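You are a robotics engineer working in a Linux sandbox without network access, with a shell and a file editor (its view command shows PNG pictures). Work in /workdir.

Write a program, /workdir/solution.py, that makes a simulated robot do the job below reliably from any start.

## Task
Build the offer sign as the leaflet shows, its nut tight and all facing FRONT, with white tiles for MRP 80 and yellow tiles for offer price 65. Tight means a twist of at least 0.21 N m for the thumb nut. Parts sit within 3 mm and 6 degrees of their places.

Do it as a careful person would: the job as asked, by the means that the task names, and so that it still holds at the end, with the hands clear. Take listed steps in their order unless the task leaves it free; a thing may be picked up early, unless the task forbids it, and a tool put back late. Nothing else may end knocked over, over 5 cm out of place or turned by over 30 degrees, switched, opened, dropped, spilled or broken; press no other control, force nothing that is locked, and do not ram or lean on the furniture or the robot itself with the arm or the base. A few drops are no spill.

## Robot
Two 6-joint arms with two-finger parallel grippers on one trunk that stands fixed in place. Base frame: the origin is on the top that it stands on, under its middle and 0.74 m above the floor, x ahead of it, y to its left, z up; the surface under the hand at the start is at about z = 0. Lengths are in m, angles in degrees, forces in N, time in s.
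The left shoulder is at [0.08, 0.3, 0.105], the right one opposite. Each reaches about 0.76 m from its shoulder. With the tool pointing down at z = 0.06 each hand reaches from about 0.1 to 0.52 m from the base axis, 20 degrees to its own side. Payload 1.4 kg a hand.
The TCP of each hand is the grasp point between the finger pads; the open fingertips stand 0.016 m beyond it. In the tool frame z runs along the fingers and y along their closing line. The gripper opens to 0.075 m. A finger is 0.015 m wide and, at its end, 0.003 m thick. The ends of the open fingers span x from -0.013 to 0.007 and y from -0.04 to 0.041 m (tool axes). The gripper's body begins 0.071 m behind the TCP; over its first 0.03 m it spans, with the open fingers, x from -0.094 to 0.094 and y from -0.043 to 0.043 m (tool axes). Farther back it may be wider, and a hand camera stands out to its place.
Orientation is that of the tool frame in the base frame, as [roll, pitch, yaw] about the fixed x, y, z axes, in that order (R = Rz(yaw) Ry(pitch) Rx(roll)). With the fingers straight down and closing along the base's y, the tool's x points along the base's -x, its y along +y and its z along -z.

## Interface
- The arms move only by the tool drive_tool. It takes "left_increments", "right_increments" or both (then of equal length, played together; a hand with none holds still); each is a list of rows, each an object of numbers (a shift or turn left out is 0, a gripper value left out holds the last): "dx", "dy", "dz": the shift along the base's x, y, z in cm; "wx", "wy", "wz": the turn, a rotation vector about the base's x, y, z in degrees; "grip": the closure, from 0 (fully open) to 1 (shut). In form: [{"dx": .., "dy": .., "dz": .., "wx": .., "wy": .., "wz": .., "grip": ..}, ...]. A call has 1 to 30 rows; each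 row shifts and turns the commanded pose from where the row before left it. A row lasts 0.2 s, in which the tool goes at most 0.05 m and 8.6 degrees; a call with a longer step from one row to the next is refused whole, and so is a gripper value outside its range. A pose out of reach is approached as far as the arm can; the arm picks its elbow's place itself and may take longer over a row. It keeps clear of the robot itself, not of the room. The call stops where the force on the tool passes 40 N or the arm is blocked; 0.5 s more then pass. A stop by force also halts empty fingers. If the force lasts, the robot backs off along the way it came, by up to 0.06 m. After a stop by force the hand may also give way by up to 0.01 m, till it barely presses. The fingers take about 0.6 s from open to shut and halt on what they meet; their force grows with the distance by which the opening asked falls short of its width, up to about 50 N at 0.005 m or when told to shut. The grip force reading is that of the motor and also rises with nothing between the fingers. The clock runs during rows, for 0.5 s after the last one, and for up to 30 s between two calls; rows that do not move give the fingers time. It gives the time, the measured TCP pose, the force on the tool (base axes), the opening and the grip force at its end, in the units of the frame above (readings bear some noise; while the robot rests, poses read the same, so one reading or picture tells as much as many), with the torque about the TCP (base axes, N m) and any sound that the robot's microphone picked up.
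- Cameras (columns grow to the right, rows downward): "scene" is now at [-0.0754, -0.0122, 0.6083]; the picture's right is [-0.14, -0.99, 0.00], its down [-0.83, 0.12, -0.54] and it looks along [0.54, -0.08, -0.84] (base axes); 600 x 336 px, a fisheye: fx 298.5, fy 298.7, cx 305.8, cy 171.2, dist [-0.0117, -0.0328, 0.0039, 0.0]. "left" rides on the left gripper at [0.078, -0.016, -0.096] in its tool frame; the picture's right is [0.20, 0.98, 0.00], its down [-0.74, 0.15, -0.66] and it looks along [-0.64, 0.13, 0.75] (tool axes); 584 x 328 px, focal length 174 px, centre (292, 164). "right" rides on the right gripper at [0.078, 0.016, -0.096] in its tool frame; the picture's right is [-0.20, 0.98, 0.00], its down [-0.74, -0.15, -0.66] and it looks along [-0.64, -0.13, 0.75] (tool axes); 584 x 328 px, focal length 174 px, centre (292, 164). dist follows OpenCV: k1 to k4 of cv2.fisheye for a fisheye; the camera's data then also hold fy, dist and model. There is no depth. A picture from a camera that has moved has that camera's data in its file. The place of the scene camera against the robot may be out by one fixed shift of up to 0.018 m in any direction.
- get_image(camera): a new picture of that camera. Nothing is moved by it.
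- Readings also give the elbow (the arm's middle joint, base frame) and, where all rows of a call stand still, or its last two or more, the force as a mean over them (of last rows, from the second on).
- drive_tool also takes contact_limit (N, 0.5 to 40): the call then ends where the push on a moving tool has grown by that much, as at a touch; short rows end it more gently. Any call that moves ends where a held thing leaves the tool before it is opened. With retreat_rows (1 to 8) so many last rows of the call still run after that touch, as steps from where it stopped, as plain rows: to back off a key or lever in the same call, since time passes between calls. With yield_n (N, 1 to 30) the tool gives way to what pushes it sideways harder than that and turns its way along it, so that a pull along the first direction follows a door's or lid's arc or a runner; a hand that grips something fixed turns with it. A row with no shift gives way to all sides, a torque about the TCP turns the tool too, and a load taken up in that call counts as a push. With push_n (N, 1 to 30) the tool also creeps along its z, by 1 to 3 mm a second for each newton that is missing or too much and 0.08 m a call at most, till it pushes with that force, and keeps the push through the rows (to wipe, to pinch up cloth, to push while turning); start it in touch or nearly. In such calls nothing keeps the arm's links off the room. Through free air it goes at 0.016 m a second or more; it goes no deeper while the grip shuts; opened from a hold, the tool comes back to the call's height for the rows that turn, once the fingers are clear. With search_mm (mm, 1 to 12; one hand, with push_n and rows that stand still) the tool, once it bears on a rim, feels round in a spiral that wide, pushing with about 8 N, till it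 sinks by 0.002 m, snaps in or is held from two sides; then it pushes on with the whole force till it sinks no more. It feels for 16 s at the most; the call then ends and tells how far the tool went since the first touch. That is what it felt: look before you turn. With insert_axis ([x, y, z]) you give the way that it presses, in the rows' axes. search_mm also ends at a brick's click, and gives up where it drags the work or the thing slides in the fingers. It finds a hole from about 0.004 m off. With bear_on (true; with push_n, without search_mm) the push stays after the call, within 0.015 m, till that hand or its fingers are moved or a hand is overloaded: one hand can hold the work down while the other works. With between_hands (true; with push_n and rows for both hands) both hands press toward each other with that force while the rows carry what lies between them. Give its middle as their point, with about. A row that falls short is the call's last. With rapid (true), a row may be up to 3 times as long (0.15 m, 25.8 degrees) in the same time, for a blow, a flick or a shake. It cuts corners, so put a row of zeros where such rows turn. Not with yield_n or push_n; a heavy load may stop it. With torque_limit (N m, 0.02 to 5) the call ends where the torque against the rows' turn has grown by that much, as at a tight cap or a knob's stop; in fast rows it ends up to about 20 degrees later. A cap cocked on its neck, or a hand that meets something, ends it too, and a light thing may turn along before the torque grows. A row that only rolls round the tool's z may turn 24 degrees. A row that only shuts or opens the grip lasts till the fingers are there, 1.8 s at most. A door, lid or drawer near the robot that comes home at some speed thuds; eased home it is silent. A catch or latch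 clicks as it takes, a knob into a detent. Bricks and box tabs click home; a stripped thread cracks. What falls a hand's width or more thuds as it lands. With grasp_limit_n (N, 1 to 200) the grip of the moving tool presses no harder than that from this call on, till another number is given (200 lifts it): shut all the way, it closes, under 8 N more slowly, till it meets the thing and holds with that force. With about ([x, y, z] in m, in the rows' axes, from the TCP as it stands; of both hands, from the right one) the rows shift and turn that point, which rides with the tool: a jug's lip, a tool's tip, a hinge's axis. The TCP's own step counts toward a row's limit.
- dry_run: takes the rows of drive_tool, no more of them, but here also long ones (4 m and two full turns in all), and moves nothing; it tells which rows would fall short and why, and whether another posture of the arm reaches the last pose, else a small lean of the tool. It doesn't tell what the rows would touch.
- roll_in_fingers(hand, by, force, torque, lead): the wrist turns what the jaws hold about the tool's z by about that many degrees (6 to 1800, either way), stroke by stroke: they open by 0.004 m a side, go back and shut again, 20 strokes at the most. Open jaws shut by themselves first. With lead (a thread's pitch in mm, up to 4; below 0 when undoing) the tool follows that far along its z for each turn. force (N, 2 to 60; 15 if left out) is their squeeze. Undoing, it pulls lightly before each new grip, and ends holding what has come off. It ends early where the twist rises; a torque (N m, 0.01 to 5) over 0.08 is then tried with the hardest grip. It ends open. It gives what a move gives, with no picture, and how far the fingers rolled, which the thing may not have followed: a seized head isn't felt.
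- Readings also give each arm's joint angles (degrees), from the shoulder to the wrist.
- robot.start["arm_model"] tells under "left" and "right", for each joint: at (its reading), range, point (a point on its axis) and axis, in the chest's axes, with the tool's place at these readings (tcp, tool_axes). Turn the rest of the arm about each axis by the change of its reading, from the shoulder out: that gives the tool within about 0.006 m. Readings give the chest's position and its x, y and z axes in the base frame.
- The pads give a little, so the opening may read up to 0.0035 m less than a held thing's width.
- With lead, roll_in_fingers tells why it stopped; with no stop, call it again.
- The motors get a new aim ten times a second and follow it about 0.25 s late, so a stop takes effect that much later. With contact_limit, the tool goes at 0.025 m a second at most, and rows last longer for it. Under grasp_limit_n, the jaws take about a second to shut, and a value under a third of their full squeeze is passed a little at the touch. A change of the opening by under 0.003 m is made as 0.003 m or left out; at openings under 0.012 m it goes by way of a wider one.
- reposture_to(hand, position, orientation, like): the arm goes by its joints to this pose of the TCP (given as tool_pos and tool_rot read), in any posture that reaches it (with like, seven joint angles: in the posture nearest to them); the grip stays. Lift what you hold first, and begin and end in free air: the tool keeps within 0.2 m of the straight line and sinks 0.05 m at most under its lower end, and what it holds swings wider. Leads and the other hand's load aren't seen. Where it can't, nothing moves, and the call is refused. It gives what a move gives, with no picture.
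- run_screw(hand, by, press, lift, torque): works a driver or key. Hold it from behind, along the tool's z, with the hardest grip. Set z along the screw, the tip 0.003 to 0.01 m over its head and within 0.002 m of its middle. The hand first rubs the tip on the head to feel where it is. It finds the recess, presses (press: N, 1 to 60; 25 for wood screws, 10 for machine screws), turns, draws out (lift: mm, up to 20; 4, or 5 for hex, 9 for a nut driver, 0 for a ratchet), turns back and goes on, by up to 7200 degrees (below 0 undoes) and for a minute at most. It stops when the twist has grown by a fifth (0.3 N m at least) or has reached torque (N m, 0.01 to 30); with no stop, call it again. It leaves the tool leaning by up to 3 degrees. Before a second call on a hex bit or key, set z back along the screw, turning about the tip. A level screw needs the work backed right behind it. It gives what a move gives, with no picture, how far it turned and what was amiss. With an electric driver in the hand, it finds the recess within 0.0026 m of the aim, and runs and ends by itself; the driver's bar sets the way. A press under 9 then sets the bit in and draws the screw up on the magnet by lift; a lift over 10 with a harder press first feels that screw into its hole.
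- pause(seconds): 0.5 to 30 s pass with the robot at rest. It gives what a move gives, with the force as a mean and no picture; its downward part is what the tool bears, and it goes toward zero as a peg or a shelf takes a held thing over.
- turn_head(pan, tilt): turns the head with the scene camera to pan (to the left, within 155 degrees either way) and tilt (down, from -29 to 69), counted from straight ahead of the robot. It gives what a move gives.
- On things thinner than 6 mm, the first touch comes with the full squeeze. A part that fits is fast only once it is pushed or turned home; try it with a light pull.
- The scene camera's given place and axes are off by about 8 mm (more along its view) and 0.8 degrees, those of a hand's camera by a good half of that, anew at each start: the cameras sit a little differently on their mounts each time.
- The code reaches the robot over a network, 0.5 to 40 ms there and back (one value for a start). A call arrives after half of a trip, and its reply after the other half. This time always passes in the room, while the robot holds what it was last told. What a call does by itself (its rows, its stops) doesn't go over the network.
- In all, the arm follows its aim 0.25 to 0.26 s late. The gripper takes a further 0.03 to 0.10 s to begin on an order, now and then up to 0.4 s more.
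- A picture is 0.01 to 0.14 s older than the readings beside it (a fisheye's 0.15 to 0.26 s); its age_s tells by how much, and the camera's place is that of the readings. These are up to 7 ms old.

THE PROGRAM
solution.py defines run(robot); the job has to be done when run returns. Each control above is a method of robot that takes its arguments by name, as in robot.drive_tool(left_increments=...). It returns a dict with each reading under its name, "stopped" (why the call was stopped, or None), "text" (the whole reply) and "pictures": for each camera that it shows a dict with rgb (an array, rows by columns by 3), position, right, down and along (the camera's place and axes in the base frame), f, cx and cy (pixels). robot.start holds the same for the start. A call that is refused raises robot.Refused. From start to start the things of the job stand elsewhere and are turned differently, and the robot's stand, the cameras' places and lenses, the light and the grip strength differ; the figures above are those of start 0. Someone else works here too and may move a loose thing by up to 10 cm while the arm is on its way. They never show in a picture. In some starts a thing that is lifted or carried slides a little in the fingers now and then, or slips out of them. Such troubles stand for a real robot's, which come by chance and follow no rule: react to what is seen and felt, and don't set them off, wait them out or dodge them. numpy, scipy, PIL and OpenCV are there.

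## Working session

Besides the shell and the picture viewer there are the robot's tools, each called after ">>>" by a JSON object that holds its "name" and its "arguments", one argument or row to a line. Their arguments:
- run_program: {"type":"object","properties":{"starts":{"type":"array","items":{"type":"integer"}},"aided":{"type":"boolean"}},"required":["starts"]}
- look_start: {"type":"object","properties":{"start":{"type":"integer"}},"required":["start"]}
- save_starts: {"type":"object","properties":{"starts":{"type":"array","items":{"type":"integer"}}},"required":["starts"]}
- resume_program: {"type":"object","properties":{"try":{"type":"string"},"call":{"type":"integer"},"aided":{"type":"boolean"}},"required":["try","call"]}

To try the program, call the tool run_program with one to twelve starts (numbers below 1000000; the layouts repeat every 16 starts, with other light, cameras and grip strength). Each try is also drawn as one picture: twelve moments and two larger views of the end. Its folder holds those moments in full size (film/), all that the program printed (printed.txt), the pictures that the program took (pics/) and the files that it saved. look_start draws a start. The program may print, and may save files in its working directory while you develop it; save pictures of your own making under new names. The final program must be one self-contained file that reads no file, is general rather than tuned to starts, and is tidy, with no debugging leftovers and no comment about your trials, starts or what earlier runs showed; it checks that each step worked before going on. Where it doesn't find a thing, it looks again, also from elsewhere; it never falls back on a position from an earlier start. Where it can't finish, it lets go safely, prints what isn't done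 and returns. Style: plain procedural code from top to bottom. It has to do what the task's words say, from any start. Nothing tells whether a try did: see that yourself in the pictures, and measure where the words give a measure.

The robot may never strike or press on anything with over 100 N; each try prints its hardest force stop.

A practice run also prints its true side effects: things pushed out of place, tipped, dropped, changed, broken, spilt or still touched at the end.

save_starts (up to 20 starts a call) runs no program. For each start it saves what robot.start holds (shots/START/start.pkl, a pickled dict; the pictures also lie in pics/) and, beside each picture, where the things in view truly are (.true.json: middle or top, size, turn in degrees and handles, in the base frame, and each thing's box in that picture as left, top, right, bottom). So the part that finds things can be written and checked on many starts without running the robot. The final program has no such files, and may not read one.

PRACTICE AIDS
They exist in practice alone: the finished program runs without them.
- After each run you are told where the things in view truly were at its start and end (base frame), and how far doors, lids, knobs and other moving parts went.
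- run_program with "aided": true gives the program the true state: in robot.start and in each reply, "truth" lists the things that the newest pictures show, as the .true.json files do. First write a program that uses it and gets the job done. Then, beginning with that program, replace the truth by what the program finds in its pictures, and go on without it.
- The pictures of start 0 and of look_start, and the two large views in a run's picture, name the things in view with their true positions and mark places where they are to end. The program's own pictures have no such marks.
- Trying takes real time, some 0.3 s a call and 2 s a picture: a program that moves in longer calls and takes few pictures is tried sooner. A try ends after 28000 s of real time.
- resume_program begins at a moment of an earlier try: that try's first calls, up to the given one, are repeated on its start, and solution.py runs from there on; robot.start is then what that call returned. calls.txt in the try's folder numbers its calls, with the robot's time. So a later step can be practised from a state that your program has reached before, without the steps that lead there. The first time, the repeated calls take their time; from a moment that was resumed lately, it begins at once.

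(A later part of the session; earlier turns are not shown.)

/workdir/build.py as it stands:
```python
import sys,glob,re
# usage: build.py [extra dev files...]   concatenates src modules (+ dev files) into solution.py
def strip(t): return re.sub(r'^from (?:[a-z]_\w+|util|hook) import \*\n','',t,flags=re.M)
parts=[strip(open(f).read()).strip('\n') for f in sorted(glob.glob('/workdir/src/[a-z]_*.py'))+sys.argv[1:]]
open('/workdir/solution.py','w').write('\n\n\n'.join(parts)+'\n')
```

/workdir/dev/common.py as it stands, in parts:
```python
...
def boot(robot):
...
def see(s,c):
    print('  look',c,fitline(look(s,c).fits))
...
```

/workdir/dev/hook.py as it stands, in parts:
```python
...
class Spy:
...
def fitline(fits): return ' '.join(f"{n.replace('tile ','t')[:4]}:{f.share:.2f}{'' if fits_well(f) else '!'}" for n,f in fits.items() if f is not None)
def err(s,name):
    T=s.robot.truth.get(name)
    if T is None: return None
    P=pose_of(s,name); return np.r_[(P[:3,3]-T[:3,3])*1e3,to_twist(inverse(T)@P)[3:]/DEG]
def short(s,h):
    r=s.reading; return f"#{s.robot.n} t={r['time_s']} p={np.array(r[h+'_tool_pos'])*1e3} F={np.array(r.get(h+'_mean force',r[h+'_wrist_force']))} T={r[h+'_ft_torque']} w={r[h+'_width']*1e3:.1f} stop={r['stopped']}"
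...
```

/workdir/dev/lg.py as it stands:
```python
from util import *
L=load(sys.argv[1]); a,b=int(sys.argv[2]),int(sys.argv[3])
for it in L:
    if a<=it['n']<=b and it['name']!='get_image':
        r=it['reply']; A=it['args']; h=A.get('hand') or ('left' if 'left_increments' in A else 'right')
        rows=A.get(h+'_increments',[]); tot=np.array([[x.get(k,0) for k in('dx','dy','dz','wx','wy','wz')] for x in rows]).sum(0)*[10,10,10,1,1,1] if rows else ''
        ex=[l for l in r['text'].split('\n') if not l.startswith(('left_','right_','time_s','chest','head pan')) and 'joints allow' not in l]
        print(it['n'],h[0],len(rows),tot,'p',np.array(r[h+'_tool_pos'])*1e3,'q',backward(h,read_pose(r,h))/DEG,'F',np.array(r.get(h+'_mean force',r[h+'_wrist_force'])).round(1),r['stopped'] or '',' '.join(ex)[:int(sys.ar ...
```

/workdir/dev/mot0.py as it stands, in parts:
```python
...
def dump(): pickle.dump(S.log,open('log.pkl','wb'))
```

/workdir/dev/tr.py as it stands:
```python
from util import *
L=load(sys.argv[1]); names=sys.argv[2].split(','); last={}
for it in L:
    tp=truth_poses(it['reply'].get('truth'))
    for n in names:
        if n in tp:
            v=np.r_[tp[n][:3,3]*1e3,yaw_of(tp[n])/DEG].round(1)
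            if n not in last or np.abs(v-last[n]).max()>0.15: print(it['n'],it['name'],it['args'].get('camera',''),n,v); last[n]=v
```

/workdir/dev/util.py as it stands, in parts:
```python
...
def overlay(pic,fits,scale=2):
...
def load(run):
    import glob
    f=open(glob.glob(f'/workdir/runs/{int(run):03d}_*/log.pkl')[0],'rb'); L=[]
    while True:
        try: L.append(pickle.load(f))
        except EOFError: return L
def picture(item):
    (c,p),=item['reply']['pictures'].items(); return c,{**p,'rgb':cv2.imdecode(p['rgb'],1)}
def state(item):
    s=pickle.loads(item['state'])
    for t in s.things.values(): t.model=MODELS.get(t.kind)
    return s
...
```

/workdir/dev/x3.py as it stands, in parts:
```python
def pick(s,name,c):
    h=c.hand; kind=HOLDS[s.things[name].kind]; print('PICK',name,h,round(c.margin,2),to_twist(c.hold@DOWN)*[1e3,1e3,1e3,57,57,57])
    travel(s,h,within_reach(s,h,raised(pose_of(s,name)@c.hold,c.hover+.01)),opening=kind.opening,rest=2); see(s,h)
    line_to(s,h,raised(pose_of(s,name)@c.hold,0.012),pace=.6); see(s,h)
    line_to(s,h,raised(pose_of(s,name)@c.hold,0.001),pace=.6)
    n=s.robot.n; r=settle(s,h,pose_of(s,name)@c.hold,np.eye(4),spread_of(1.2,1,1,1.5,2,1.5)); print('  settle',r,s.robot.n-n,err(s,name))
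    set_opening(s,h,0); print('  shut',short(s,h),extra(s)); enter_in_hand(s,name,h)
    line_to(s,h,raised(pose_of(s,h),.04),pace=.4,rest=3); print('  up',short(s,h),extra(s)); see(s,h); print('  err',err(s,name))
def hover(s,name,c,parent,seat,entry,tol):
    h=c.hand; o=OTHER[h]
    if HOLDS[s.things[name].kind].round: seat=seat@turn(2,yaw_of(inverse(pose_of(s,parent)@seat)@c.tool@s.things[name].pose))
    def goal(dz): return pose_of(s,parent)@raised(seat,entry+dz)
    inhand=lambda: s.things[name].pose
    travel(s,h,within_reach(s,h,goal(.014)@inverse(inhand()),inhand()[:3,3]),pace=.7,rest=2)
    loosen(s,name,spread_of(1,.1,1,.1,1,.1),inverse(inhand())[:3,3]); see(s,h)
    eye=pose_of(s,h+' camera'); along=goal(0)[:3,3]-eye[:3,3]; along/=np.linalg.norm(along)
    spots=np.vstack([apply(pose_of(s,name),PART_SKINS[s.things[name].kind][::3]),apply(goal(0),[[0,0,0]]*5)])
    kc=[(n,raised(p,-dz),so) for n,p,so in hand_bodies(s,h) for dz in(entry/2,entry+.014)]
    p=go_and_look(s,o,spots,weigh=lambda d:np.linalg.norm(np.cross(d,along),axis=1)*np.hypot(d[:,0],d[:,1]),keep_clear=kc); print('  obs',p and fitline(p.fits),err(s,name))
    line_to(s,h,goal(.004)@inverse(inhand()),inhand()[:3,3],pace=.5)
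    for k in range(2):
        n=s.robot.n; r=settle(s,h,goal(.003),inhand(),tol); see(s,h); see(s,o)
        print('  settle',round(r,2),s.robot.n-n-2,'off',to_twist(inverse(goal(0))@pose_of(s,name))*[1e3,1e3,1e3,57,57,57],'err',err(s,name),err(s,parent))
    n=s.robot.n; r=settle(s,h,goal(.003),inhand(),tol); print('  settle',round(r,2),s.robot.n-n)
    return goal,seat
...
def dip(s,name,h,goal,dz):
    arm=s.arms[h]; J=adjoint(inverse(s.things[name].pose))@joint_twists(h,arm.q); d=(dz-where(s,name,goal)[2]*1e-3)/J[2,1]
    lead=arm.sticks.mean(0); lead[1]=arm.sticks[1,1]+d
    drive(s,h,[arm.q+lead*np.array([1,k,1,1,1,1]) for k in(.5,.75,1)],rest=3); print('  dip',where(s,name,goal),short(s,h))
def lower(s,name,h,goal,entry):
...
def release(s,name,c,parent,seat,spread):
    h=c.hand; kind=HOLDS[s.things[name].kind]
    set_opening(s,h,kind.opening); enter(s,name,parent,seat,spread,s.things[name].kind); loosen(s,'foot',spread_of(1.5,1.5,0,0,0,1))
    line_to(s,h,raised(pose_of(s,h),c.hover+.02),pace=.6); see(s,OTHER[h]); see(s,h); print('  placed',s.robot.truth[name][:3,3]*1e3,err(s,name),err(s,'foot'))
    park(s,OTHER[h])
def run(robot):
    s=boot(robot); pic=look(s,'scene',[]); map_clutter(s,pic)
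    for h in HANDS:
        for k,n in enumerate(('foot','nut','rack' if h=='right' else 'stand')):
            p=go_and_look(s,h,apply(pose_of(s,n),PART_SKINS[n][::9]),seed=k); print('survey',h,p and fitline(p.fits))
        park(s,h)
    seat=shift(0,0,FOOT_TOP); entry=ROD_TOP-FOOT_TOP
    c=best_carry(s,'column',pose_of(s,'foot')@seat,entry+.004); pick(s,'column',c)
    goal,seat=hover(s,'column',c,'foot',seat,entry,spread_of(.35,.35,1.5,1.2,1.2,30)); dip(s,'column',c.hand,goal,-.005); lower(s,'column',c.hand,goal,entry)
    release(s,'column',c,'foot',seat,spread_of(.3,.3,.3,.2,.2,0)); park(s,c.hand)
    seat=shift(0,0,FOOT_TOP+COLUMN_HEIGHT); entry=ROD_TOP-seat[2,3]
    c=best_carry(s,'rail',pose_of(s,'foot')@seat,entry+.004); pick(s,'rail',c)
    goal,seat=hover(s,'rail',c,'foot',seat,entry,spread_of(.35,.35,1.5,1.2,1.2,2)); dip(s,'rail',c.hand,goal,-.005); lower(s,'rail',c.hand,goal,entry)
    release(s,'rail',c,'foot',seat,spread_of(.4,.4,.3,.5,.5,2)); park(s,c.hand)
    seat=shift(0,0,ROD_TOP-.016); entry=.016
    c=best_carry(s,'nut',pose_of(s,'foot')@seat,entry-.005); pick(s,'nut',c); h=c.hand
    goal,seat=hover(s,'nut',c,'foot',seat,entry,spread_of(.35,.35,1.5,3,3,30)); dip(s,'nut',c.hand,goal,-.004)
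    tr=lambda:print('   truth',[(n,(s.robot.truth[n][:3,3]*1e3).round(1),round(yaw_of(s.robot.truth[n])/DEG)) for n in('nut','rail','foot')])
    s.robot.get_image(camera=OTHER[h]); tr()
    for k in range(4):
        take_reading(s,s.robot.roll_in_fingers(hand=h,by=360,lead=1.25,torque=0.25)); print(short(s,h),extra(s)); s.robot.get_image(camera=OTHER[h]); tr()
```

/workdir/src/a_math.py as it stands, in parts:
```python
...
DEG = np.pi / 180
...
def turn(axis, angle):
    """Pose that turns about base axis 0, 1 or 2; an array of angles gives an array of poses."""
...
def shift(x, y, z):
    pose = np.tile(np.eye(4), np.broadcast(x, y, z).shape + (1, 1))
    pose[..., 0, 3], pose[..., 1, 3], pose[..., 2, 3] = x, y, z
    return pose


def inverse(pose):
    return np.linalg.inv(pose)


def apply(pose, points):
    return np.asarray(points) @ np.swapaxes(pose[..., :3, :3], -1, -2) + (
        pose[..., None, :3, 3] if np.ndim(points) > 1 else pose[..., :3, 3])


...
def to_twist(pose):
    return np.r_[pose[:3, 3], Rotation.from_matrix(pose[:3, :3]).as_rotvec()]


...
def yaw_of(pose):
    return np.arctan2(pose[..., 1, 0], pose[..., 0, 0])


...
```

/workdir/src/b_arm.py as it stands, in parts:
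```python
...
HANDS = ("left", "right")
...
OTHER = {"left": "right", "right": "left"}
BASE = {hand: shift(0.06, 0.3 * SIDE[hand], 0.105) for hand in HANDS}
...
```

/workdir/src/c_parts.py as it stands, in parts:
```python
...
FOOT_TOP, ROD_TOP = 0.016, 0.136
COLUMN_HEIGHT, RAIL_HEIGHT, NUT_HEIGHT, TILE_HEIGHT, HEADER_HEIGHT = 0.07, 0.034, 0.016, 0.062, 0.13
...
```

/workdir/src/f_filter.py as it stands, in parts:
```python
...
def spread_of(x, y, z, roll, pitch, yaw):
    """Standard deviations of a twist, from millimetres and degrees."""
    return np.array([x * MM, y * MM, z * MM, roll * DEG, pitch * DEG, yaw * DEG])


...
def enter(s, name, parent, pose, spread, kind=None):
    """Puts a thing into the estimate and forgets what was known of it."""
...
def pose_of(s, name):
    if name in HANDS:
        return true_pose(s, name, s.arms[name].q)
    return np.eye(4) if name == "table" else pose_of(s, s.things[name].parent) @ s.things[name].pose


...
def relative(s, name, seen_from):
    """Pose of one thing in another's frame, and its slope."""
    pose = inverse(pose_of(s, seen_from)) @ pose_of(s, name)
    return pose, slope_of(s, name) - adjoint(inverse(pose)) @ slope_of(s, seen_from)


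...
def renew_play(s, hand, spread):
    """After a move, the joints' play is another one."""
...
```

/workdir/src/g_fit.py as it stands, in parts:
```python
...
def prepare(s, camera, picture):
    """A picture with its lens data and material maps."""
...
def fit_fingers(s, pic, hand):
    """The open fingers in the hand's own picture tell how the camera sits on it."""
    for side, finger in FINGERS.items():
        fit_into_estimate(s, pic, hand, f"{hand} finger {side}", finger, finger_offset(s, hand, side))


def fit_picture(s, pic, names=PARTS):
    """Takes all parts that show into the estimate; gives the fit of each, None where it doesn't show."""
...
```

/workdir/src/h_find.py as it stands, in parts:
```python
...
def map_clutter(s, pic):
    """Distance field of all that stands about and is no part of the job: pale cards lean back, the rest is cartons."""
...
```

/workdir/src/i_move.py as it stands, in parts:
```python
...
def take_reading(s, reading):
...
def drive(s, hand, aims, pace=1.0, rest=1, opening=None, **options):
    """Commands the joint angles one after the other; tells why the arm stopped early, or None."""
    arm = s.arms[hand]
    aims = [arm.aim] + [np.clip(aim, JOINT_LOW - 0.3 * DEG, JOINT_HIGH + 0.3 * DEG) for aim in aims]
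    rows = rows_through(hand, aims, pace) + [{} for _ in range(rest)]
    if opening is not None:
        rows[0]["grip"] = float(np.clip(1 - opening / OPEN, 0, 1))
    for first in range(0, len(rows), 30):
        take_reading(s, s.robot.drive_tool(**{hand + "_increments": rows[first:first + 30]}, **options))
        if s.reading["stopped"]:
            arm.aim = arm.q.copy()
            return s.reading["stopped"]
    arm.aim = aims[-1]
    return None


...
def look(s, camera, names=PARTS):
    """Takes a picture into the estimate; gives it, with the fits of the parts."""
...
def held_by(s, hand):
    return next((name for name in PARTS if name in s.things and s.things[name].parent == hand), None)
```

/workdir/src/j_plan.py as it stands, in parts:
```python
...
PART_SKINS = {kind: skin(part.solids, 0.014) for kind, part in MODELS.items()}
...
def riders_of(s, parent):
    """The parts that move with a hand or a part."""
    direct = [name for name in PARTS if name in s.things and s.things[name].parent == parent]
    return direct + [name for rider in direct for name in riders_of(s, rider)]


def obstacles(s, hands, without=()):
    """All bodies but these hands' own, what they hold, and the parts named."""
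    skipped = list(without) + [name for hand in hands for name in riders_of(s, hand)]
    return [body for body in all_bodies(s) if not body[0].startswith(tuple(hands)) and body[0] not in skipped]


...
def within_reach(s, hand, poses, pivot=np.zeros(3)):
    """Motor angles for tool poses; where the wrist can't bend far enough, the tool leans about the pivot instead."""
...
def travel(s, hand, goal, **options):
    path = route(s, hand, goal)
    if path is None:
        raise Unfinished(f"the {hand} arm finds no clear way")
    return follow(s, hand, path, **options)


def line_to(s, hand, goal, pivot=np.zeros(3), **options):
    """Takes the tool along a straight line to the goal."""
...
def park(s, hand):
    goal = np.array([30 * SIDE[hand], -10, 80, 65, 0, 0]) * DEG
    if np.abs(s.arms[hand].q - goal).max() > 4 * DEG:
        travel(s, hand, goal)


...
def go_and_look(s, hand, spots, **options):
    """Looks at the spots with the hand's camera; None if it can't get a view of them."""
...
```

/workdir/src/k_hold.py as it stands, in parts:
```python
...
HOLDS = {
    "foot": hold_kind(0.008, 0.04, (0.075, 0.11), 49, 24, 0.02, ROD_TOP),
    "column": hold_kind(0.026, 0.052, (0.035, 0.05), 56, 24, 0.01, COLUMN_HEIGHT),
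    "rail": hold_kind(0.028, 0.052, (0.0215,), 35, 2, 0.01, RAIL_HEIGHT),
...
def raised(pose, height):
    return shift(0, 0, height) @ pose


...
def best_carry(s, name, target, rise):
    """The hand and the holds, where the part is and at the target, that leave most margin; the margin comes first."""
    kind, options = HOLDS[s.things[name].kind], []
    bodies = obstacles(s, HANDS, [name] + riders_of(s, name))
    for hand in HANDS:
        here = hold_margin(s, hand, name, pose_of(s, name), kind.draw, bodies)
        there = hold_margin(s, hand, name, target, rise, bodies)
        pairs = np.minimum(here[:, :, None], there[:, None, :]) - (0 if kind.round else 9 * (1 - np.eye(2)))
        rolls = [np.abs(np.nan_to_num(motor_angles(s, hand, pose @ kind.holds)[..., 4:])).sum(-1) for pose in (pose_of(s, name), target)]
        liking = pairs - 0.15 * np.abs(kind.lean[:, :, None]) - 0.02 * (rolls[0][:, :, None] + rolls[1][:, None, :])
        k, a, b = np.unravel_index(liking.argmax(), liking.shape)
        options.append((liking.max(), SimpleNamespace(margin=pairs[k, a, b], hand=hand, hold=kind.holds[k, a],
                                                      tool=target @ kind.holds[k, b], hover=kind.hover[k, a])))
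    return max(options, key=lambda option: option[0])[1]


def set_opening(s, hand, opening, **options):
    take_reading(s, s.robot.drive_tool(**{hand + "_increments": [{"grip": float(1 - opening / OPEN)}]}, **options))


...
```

```bash
cd /workdir && python - <<'E'
import re
p='src/i_move.py'; t=open(p).read()
t=t.replace('''        if s.reading["stopped"]:
            arm.aim = arm.q.copy()
            return s.reading["stopped"]
''','''        if s.reading["stopped"] or "out of reach" in s.reading["text"]:
            arm.aim = arm.q.copy()
            return s.reading["stopped"] or "out of reach"
''')
open(p,'w').write(t)
p='src/k_hold.py'; t=open(p).read()
t=t.replace('''    bodies = obstacles(s, HANDS, [name] + riders_of(s, name))
    for hand in HANDS:
''','''    for hand in HANDS:
        bodies = obstacles(s, HANDS, [name] + riders_of(s, name))
''')
t=t.replace('''liking = pairs - 0.15 * np.abs(kind.lean[:, :, None]) - 0.02 * (rolls[0][:, :, None] + rolls[1][:, None, :])''',
'''liking = pairs - 0.5 * np.abs(kind.lean[:, :, None]) - 0.03 * (rolls[0][:, :, None] + rolls[1][:, None, :])
        liking -= sum(np.linalg.norm((pose - BASE[hand])[:2, 3]) for pose in (pose_of(s, name), target))''')
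t=t.replace('(0.035, 0.05), 56','(0.035, 0.05), 35').replace('(0.075, 0.11), 49','(0.075, 0.11), 35')
open(p,'w').write(t)
E
cat >> dev/hook.py <<'E'
def checkpoint(s,label,**extra):
    st=copy.copy(s); st.robot=None; st.reading={a:b for a,b in st.reading.items() if a!='pictures'}
    pickle.dump((st,s.robot.n,s.robot.truth,extra),open(f'ck_{label}.pkl','wb')); print('CHECKPOINT',label,s.robot.n)
def restore(robot,run,label):
    import glob
    s,n,truth,extra=pickle.load(open(glob.glob(f'/workdir/runs/{run:03d}_*/ck_{label}.pkl')[0],'rb'))
    s.robot=Spy(robot); s.robot.n=n; s.robot.truth=truth; s.robot.s=s
    return s,SimpleNamespace(**extra)
E
python - <<'E'
t=open('/workdir/dev/x3.py').read()
t=t[:t.index('def run(robot)')]
t=t.replace("see(s,h); see(s,o)\n","see(s,h); see(s,o)\n")
open('/workdir/dev/x3lib.py','w').write(t)
E
cat > dev/x4.py <<'E'
def run(robot):
    s=boot(robot); pic=look(s,'scene',[]); map_clutter(s,pic)
    for h in HANDS:
        for k,n in enumerate(('foot','nut')):
            p=go_and_look(s,h,apply(pose_of(s,n),PART_SKINS[n][::9]),seed=k); print('survey',h,p and fitline(p.fits))
        park(s,h)
    site=shift(.235,-.13,0)@turn(2,45*DEG)
    c=best_carry(s,'foot',site,.02); pick(s,'foot',c); h=c.hand
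    tool=site@inverse(s.things['foot'].pose)
    travel(s,h,within_reach(s,h,raised(tool,.02)),pace=.4,rest=3); print(short(s,h)); see(s,h); print(err(s,'foot'))
    line_to(s,h,raised(site@inverse(s.things['foot'].pose),-.003),pace=.2,rest=3); print(short(s,h))
    set_opening(s,h,.04); P=pose_of(s,'foot'); enter(s,'foot','table',shift(*P[:2,3],0)@turn(2,yaw_of(P)),spread_of(3,3,.1,.05,.05,3))
    line_to(s,h,raised(pose_of(s,h),.06),pace=.6); see(s,h); print(err(s,'foot'),s.robot.truth['foot'][:3,3])
    seat=shift(0,0,FOOT_TOP); entry=ROD_TOP-FOOT_TOP
    c=best_carry(s,'column',pose_of(s,'foot')@seat,entry+.004); pick(s,'column',c)
    goal,seat=hover(s,'column',c,'foot',seat,entry,spread_of(.35,.35,1.5,1.2,1.2,30)); checkpoint(s,'column',c=c,seat=seat,entry=entry)
    dip(s,'column',c.hand,goal,-.005); lower(s,'column',c.hand,goal,entry)
    release(s,'column',c,'foot',seat,spread_of(.3,.3,.3,.2,.2,0)); park(s,c.hand)
    seat=shift(0,0,FOOT_TOP+COLUMN_HEIGHT); entry=ROD_TOP-seat[2,3]
    c=best_carry(s,'rail',pose_of(s,'foot')@seat,entry+.004); pick(s,'rail',c)
    goal,seat=hover(s,'rail',c,'foot',seat,entry,spread_of(.35,.35,1.5,1.2,1.2,2)); checkpoint(s,'rail',c=c,seat=seat,entry=entry)
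    dip(s,'rail',c.hand,goal,-.005); lower(s,'rail',c.hand,goal,entry)
    release(s,'rail',c,'foot',seat,spread_of(.4,.4,.3,.5,.5,2)); park(s,c.hand)
    seat=shift(0,0,ROD_TOP-.016); entry=.016
    c=best_carry(s,'nut',pose_of(s,'foot')@seat,entry-.005); pick(s,'nut',c); h=c.hand
    goal,seat=hover(s,'nut',c,'foot',seat,entry,spread_of(.35,.35,1.5,3,3,30)); checkpoint(s,'nut',c=c,seat=seat,entry=entry)
    dip(s,'nut',c.hand,goal,-.004)
    tr=lambda:print('   truth',[(n,(s.robot.truth[n][:3,3]*1e3).round(1),round(yaw_of(s.robot.truth[n])/DEG)) for n in('nut','rail','foot')])
    s.robot.get_image(camera=OTHER[h]); tr()
    for k in range(3):
        take_reading(s,s.robot.roll_in_fingers(hand=h,by=360,lead=1.25,torque=0.25)); print(short(s,h),extra(s)); s.robot.get_image(camera=OTHER[h]); tr()
E
python build.py dev/hook.py dev/common.py dev/x3lib.py dev/x4.py
```

```text
(no output)
```

>>> {"name": "run_program", "arguments": {
  "starts": [0],
  "aided": true
}}

```text
start 0: the program crashed; ended at 68 s after 38 calls; force stops 0; side effects: sign column is still touched; picture: runs/011_start0/film.png
truly, at the start (base frame, m): sign foot middle [0.274, -0.118, 0.068], turned -17.0 degrees; sign column middle [0.416, 0.25, 0.035], turned -88.0 degrees; price rail middle [0.453, -0.142, 0.017], turned 114.0 degrees; zero tile middle [0.29, -0.29, 0.037], turned -90.0 degrees; eight tile middle [0.29, -0.39, 0.037], turned -90.0 degrees; five tile middle [0.36, -0.29, 0.037], turned -90.0 degrees; six tile middle [0.36, -0.34, 0.037], turned -90.0 degrees; header board middle [0.385, 0.125, 0.071], turned 0.0 degrees; thumb nut middle [0.319, 0.044, 0.008], turned 93.0 degrees; rose soap carton middle [0.421, 0.36, 0.043], turned -93.0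 degrees; moth ball carton middle [0.343, 0.36, 0.037], turned -89.0 degrees; seven tile middle [0.36, -0.39, 0.037], turned -90.0 degrees; three tile middle [0.29, -0.34, 0.037], turned -90.0 degrees; flush block carton middle [0.499, 0.36, 0.035], turned -88.0 degrees; air freshener carton middle [0.265, 0.36, 0.039], turned -86.0 degrees; rose soap carton middle [0.421, 0.455, 0.043], turned -88.0 degrees
truly, at the end (base frame, m): sign foot middle [0.242, -0.118, 0.068], turned 36.0 degrees; sign column middle [0.416, 0.249, 0.068], turned -82.0 degrees; price rail middle [0.453, -0.142, 0.017], turned 114.0 degrees; zero tile middle [0.29, -0.29, 0.037], turned -90.0 degrees; eight tile middle [0.29, -0.39, 0.037], turned -90.0 degrees; five tile middle [0.36, -0.29, 0.037], turned -90.0 degrees; six tile middle [0.36, -0.34, 0.037], turned -90.0 degrees; header board middle [0.385, 0.125, 0.071], turned 0.0 degrees; thumb nut middle [0.319, 0.044, 0.008], turned 93.0 degrees; rose soap carton middle [0.421, 0.36, 0.043], turned -93.0 degrees; moth ball carton middle [0.343, 0.36, 0.037], turned -89.0 degrees; flush block carton middle [0.499, 0.36, 0.035], turned -88.0 degrees; air freshener carton middle [0.265, 0.36, 0.039], turned -86.0 degrees; rose soap carton middle [0.421, 0.455, 0.043], turned -88.0 degrees; moth ball carton middle [0.343, 0.455, 0.037], turned -93.0 degrees; flush block carton middle [0.499, 0.455, 0.035], turned -92.0 degrees

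PICK foot right 1.0 [  0.     0.   110.     0.     0.    59.69]
  look right foot:1.00 rail:0.99 head:0.80 rack:0.96 stan:1.00 nut:1.00 t0:1.00 t3:0.86 t4:0.79
  look right foot:1.00 rail:0.96 head:0.78 rack:1.00 stan:0.91 nut:1.00 t0:1.00 t3:0.86 t4:0.90
  settle 0.9524342572929251 0 [-0.59 -0.63  0.03  0.   -0.   -0.11]
  shut #19 t=39.7 p=[ 276.3 -121.9  110.6] F=[-0.25  0.59  3.64] T=[-0.05, -0.01, 0.01] w=7.6 stop=None []
  up #20 t=41.8 p=[ 282.5 -117.4  122.7] F=[ -7.42  -5.43 -20.82] T=[-0.07, 0.04, -0.01] w=7.6 stop=None []
  look right foot:0.99 rail:0.97 head:0.87 rack:0.45 stan:0.85 nut:0.97 t0:0.44! t3:0.71 t4:0.91
  err [-1.21 -0.36  1.41  0.24  0.3  -0.27]
#22 t=47.8 p=[ 244.5 -123.9  112.8] F=[ 6.96  6.8  -9.36] T=[-0.15, -0.07, -0.23] w=7.6 stop=None
  look right foot:0.17! rail:1.00 head:0.79 stan:0.77 nut:0.97
[-0.81 -0.99  1.53  0.73 -0.08  7.81]
#24 t=50.4 p=[ 244.6 -123.5  111.1] F=[6.3  6.55 6.26] T=[-0.28, 0.75, -0.07] w=7.9 stop=None
  look right foot:1.00 rail:1.00 head:0.84 stan:0.89 nut:1.00
[ 0.25 -1.29 -0.   -0.   -0.   -0.03] [ 0.24 -0.12  0.  ]
PICK column left 0.42 [ 0.    0.   35.   -9.11 11.88 74.22]
  look left head:0.72 stan:0.12! colu:0.26!
  look left head:0.97 stan:0.03! colu:0.74
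  settle 0.917714561483272 3 [-0.    0.45 -0.   -0.   -0.    0.  ]
  shut #36 t=65.5 p=[414.9 248.1  35. ] F=[ 1.45 -0.34  1.53] T=[-0.01, 0.0, 0.06] w=23.8 stop=None []
  up #37 t=68.0 p=[414.8 248.   69. ] F=[ 7.89 -1.65 -0.58] T=[-0.01, -0.04, 0.11] w=23.8 stop=None []
  look left head:0.98 stan:0.00! colu:0.63
  err [ 0.66  2.18 -0.24  1.07 -0.66 68.75]
Traceback (most recent call last):
  File "solution.py", line 1399, in run
    goal,seat=hover(s,'column',c,'foot',seat,entry,spread_of(.35,.35,1.5,1.2,1.2,30)); checkpoint(s,'column',c=c,seat=seat,entry=entry)
              ~~~~~^^^^^^^^^^^^^^^^^^^^^^^^^^^^^^^^^^^^^^^^^^^^^^^^^^^^^^^^^^^^^^^^^^
  File "solution.py", line 1351, in hover
    travel(s,h,within_reach(s,h,goal(.014)@inverse(inhand()),inhand()[:3,3]),pace=.7,rest=2)
    ~~~~~~^^^^^^^^^^^^^^^^^^^^^^^^^^^^^^^^^^^^^^^^^^^^^^^^^^^^^^^^^^^^^^^^^^^^^^^^^^^^^^^^^^
  File "solution.py", line 1118, in travel
    raise Unfinished(f"the {hand} arm finds no clear way")
<run_path>.Unfinished: the left arm finds no clear way
```

```bash
cd /workdir/dev && head -8 ../runs/011_start0/printed.txt | cut -c1-200; python tr.py 11 foot,column; python lg.py 11 19 25; cat mont.py; cat > vw.py <<'E'
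from util import *
L={it['n']:it for it in load(sys.argv[1])}; ims=[]
for n in map(int,sys.argv[2].split(',')):
    while L[n]['name']!='get_image': n+=1
    it=L[n]; s=state(it); c,p=picture(it); pic=prepare(s,c,p)
    if c in HANDS and s.arms[c].width>0.03 and not held_by(s,c): fit_fingers(s,pic,c)
    fits=fit_picture(s,pic); print(n,c,fitline(fits))
    im=overlay(pic,fits,2) if len(sys.argv)<4 else cv2.resize(pic.rgb.astype(np.uint8),None,fx=2,fy=2,interpolation=cv2.INTER_CUBIC)
    ims.append(cv2.resize(im,(876,492),interpolation=cv2.INTER_AREA) if ',' in sys.argv[2] else im)
if len(ims)>1:
    ims+=[0*ims[0]]*(len(ims)%2); ims=[np.vstack([np.hstack(ims[k:k+2]) for k in range(0,len(ims),2)])]
cv2.imwrite('/workdir/v/a.png',ims[0][...,::-1])
E
python vw.py 11 21,29,31,38
```

```text
survey left foot:0.95 rail:1.00 rack:0.96 stan:0.92 t3:0.78
survey left foot:0.55 rail:1.00 head:1.00 stan:1.00 nut:1.00
survey right None
survey right foot:0.73 rail:1.00 head:0.70 rack:0.57 stan:0.89 nut:1.00
PICK foot right 1.0 [  0.     0.   110.     0.     0.    59.69]
  look right foot:1.00 rail:0.99 head:0.80 rack:0.96 stan:1.00 nut:1.00 t0:1.00 t3:0.86 t4:0.79
  look right foot:1.00 rail:0.96 head:0.78 rack:1.00 stan:0.91 nut:1.00 t0:1.00 t3:0.86 t4:0.90
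  settle 0.9524342572929251 0 [-0.59 -0.63  0.03  0.   -0.   -0.11]
1 drive_tool  foot [ 274. -118.    0.  -17.]
1 drive_tool  column [416. 250.   0. -88.]
20 drive_tool  foot [ 281. -112.   10.  -17.]
22 drive_tool  foot [ 242. -118.    0.   36.]
36 drive_tool  column [416. 249.   0. -82.]
37 drive_tool  column [416. 249.  33. -82.]
19 r 1 [0 0 0 0 0 0] p [ 276.3 -121.9  110.6] q [39.74 12.35 94.32 74.34 -0.16 -2.36] F [-0.2  0.6  3.6]  
20 r 8 [ 0.59  0.49 46.34  0.19 -0.23 -0.  ] p [ 282.5 -117.4  122.7] q [39.55 15.67 87.78 79.37 -0.37 -2.55] F [ -7.4  -5.4 -20.8]  
22 r 25 [-38.33 -12.73 -18.13  -1.09  -0.65  63.03] p [ 244.5 -123.9  112.8] q [ 51.69   3.4  104.14  74.27   0.36 -51.79] F [ 7.   6.8 -9.4]  
24 r 9 [ -0.16   1.28 -23.44  -0.07  -0.24   0.32] p [ 244.6 -123.5  111.1] q [ 51.89   0.74 106.97  71.39   0.29 -53.71] F [6.3 6.6 6.3]  
25 r 1 [0 0 0 0 0 0] p [ 240.6 -130.5  106.7] q [ 52.17   0.66 108.36  71.81   1.13 -53.62] F [4.5 3.8 2.5]  
import cv2,numpy as np
def mont(ims,path,cols=3,scale=1.0,labels=None):
    out=[]
    for i,im in enumerate(ims):
        im=np.ascontiguousarray(im)
        if scale!=1: im=cv2.resize(im,None,fx=scale,fy=scale,interpolation=cv2.INTER_CUBIC)
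        else: im=im.copy()
        cv2.putText(im,str(labels[i] if labels else i),(5,20),0,0.6,(255,0,255),2); out.append(im)
    H=max(o.shape[0] for o in out); W=max(o.shape[1] for o in out)
    out=[np.pad(o,((0,H-o.shape[0]),(0,W-o.shape[1]),(0,0))) for o in out]
    while len(out)%cols: out.append(np.zeros_like(out[0]))
    cv2.imwrite(path,np.vstack([np.hstack(out[i:i+cols]) for i in range(0,len(out),cols)])[:,:,::-1])
21 right foot:0.99/1/1.0 rail:0.97/0/1.0 header:0.87/1/0.8 rack:0.45/0/0.9 stand:0.85/0/1.0 nut:0.97/0/1.0 t0:0.44/0/0.8! t3:0.71/0/0.9 t4:0.91/0/0.9
29 left header:0.72/7/0.7 stand:0.12/0/0.5! column:0.26/0/0.6!
31 left header:0.97/2/1.0 stand:0.03/0/0.5! column:0.74/4/0.7
38 left header:0.98/2/0.9 stand:0.00/0/0.5! column:0.63/0/0.6
```

View /workdir/v/a.png

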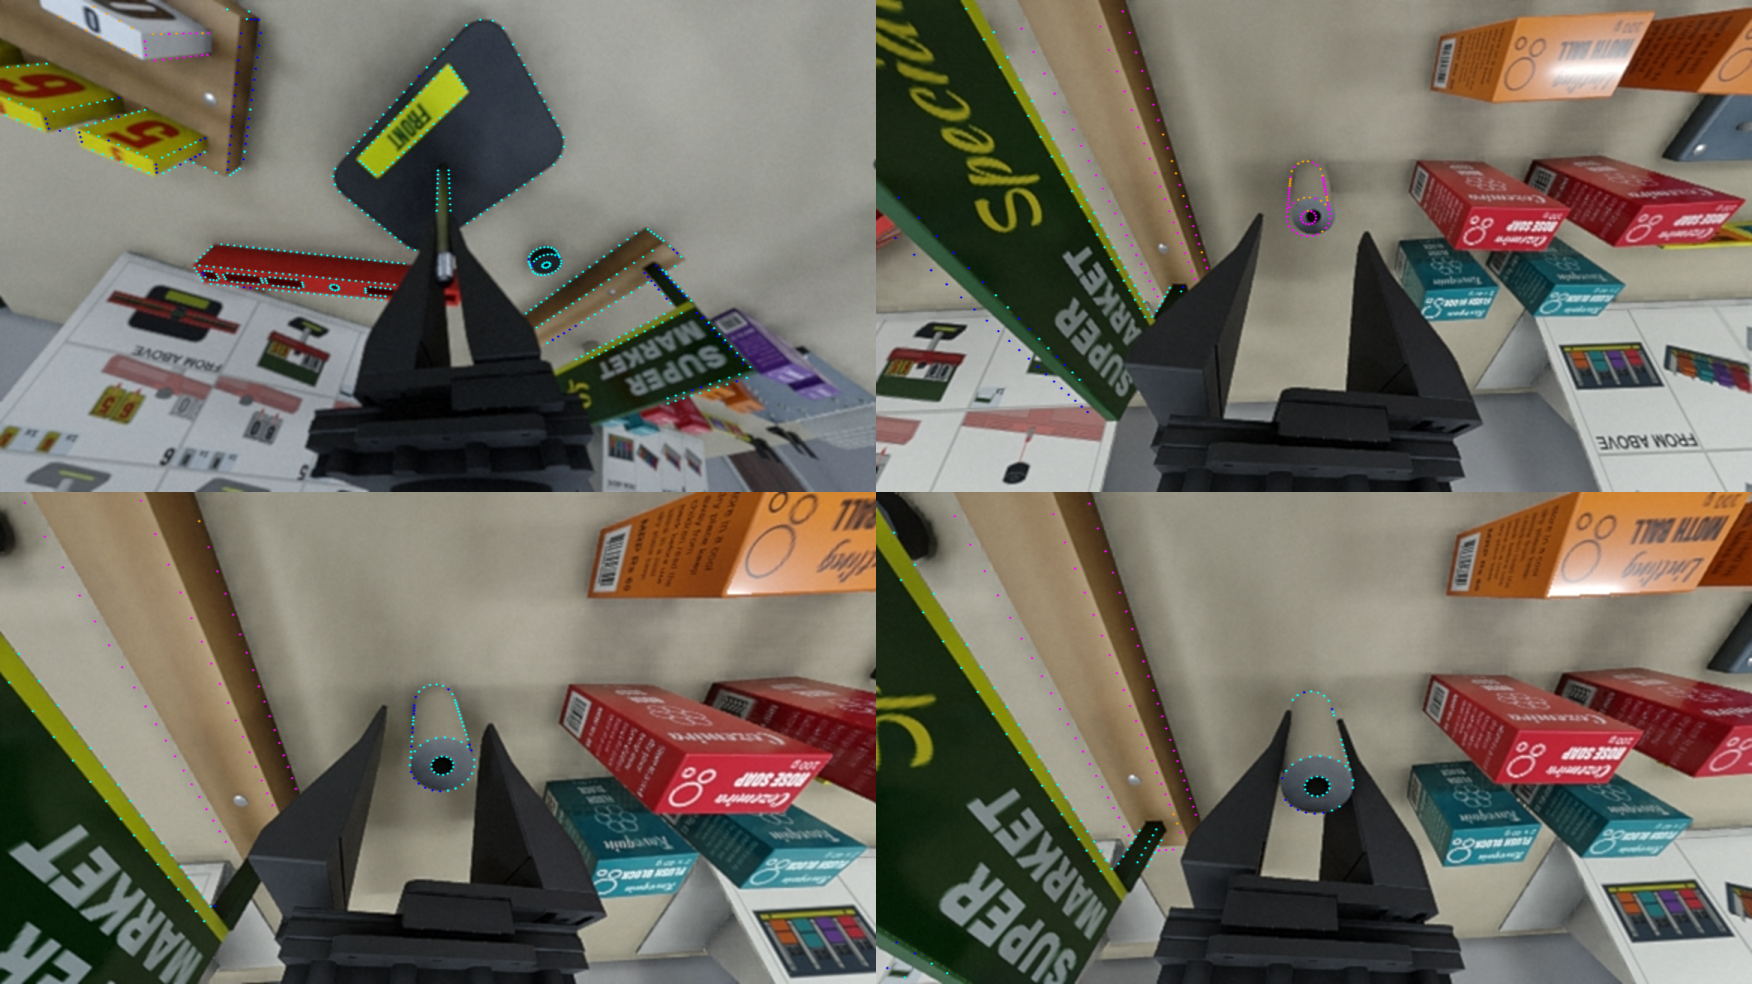

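```bash
cd /workdir/dev && cat > t9.py <<'E'
from util import *
L=load(11)
for it in L:
    if it['name']=='get_image' and it['state']:
        s=state(it)
        if 'stand' in s.things: print(it['n'],it['args'],to_twist(pose_of(s,'stand'))*[1e3,1e3,1e3,57,57,57],to_twist(s.things['header'].pose)*[1e3,1e3,1e3,57,57,57],to_twist(pose_of(s,'rack'))*[1e3,1e3,1e3,57,57,57])
E
python t9.py; python vw.py 11 7,9,12,17
```

```text
5 {'camera': 'scene'} [385. 125.   0.   0.   0.   0.] [0. 0. 6. 0. 0. 0.] [ 324.77 -339.65   -0.     -0.     -0.    -89.55]
7 {'camera': 'left'} [385. 125.   0.   0.   0.   0.] [0. 0. 6. 0. 0. 0.] [ 324.77 -339.65   -0.     -0.     -0.    -89.55]
9 {'camera': 'left'} [385.2  124.87  -0.     0.    -0.     0.03] [0. 0. 6. 0. 0. 0.] [ 324.7  -340.1     0.     -0.     -0.    -89.56]
12 {'camera': 'right'} [384.72 126.12  -0.04  -0.    -0.02   0.08] [-0.    0.17  5.84 -1.71 -0.05 -0.04] [ 324.54 -340.24    0.      0.     -0.    -89.57]
15 {'camera': 'right'} [384.86 126.16  -0.03  -0.    -0.02   0.05] [ 0.32 -0.11  5.86 -1.65 -0.05 -0.04] [ 324.57 -340.25    0.      0.     -0.    -89.56]
17 {'camera': 'right'} [384.92 126.12  -0.03  -0.    -0.02   0.  ] [ 0.44  0.06  5.85 -1.53 -0.06 -0.05] [ 324.67 -340.31    0.      0.      0.    -89.52]
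21 {'camera': 'right'} [384.94 126.1   -0.04  -0.    -0.02  -0.  ] [ 0.39  0.11  5.83 -1.51 -0.06 -0.04] [ 324.68 -340.39   -0.      0.      0.    -89.53]
23 {'camera': 'right'} [384.91 126.11  -0.04  -0.    -0.02  -0.01] [ 0.42  0.09  5.85 -1.53 -0.06 -0.04] [ 324.66 -340.42    0.      0.      0.    -89.54]
27 {'camera': 'right'} [384.94 126.1   -0.03  -0.    -0.02  -0.01] [ 0.46  0.1   5.86 -1.5  -0.06 -0.07] [ 324.63 -340.4    -0.      0.      0.    -89.55]
29 {'camera': 'left'} [384.88 126.08  -0.03  -0.    -0.02  -0.01] [ 0.51  0.17  5.85 -1.42 -0.05 -0.08] [ 324.66 -340.46    0.      0.      0.    -89.55]
31 {'camera': 'left'} [384.93 126.05  -0.03  -0.    -0.02   0.  ] [ 0.49  0.28  5.88 -1.32 -0.04 -0.05] [ 324.62 -340.44    0.      0.      0.    -89.56]
38 {'camera': 'left'} [384.97 125.88  -0.03  -0.    -0.02  -0.01] [ 0.46  0.19  5.88 -1.36 -0.04 -0.04] [ 324.55 -340.57    0.      0.      0.    -89.57]
7 left foot:0.95/2/1.0 rail:1.00/2/1.0 rack:0.96/0/1.0 stand:0.92/0/0.9 t3:0.78/0/0.8
9 left foot:0.55/0/1.0 rail:1.00/0/1.0 header:1.00/6/0.9 stand:1.00/3/1.0 nut:1.00/2/1.0
12 right foot:0.73/1/0.9 rail:1.00/0/1.0 header:0.70/3/0.6 rack:0.57/0/0.3 stand:0.89/1/1.0 nut:1.00/0/1.0
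17 right foot:1.00/0/1.0 rail:0.96/1/1.0 header:0.78/0/0.8 rack:1.00/0/1.0 stand:0.91/0/0.9 nut:1.00/0/1.0 t0:1.00/0/0.9 t3:0.86/0/1.0 t4:0.90/0/0.9
```

View /workdir/v/a.png

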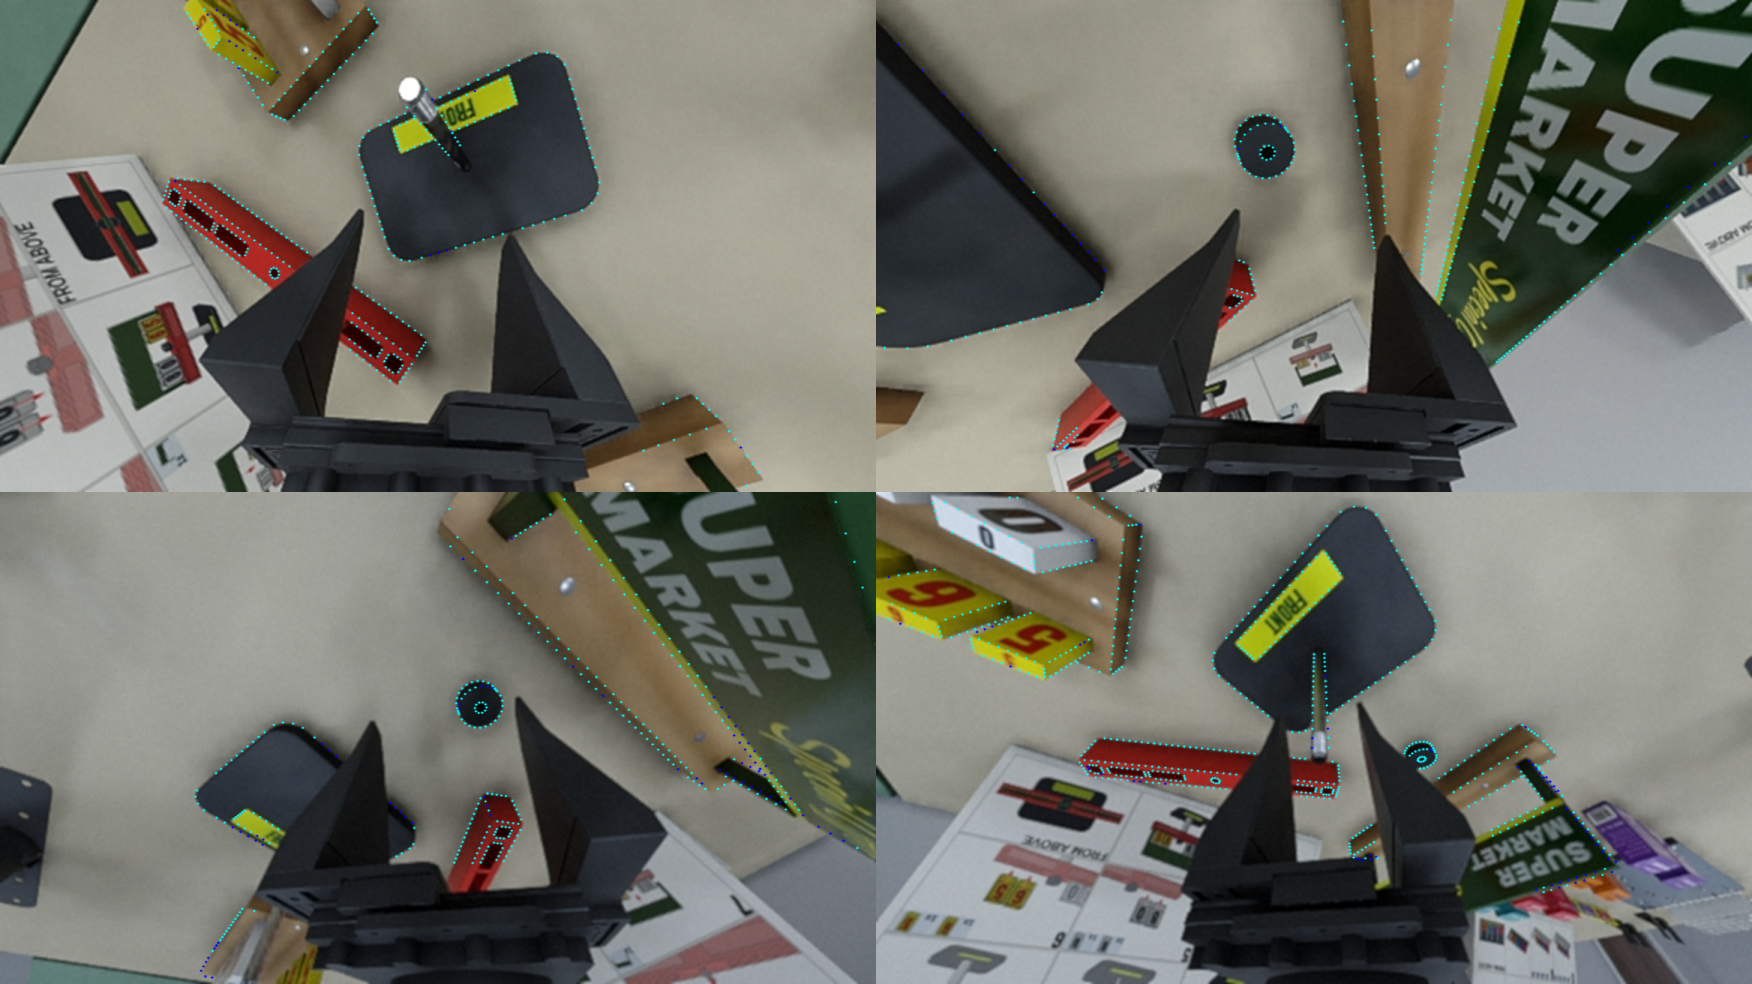

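```bash
cd /workdir/dev && cat > t10.py <<'E'
from util import *
L={it['n']:it for it in load(11)}; ims=[]
for n in (29,31):
    it=L[n]; s=state(it); c,p=picture(it); pic=prepare(s,c,p); fit_fingers(s,pic,c)
    v,sl=relative(s,'stand',pic.camera); print('sd',np.sqrt(np.diag(sl@s.cov@sl.T))*[1e3,1e3,1e3,57,57,57])
    e0=pose_of(s,pic.camera)
    s.things['stand'].pose=shift(.385,.125,0); s.things['header'].pose=shift(0,0,.006)
    renew_play(s,c,1.0*DEG)
    f=fit_picture(s,pic,['stand','column','stand']); print(fitline(f),to_twist(inverse(e0)@pose_of(s,pic.camera))*[1e3,1e3,1e3,57,57,57], (pose_of(s,pic.camera)-e0)[:3,3]*1e3)
    f.update(fit_picture(s,pic,['header'])); print(fitline(f),to_twist(s.things['header'].pose)*[1e3,1e3,1e3,57,57,57])
    ims.append(overlay(pic,f,3)[:,:1000])
cv2.imwrite('/workdir/v/a.png',np.hstack(ims)[...,::-1])
E
python t10.py
```

```text
sd [1.35 1.8  1.55 0.34 0.27 0.18]
stand:0.66/0/0.6 column:0.83/0/0.8 [ 0.47 -0.81  1.    0.23 -0.4   0.08] [-0.09  0.51 -1.27]
stand:0.66/0/0.6 column:0.83/0/0.8 header:0.69/6/0.7 [-0.05 -0.17  6.16  0.08 -0.   -0.02]
sd [1.44 0.86 0.91 0.26 0.28 0.17]
stand:0.69/0/0.6 column:0.74/0/0.7 [-0.9   0.27 -0.39 -0.35 -0.67 -0.4 ] [ 0.04 -0.93  0.42]
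stand:0.69/0/0.6 column:0.74/0/0.7 header:1.00/3/1.0 [-0.04 -0.11  6.16  0.09 -0.   -0.01]
```

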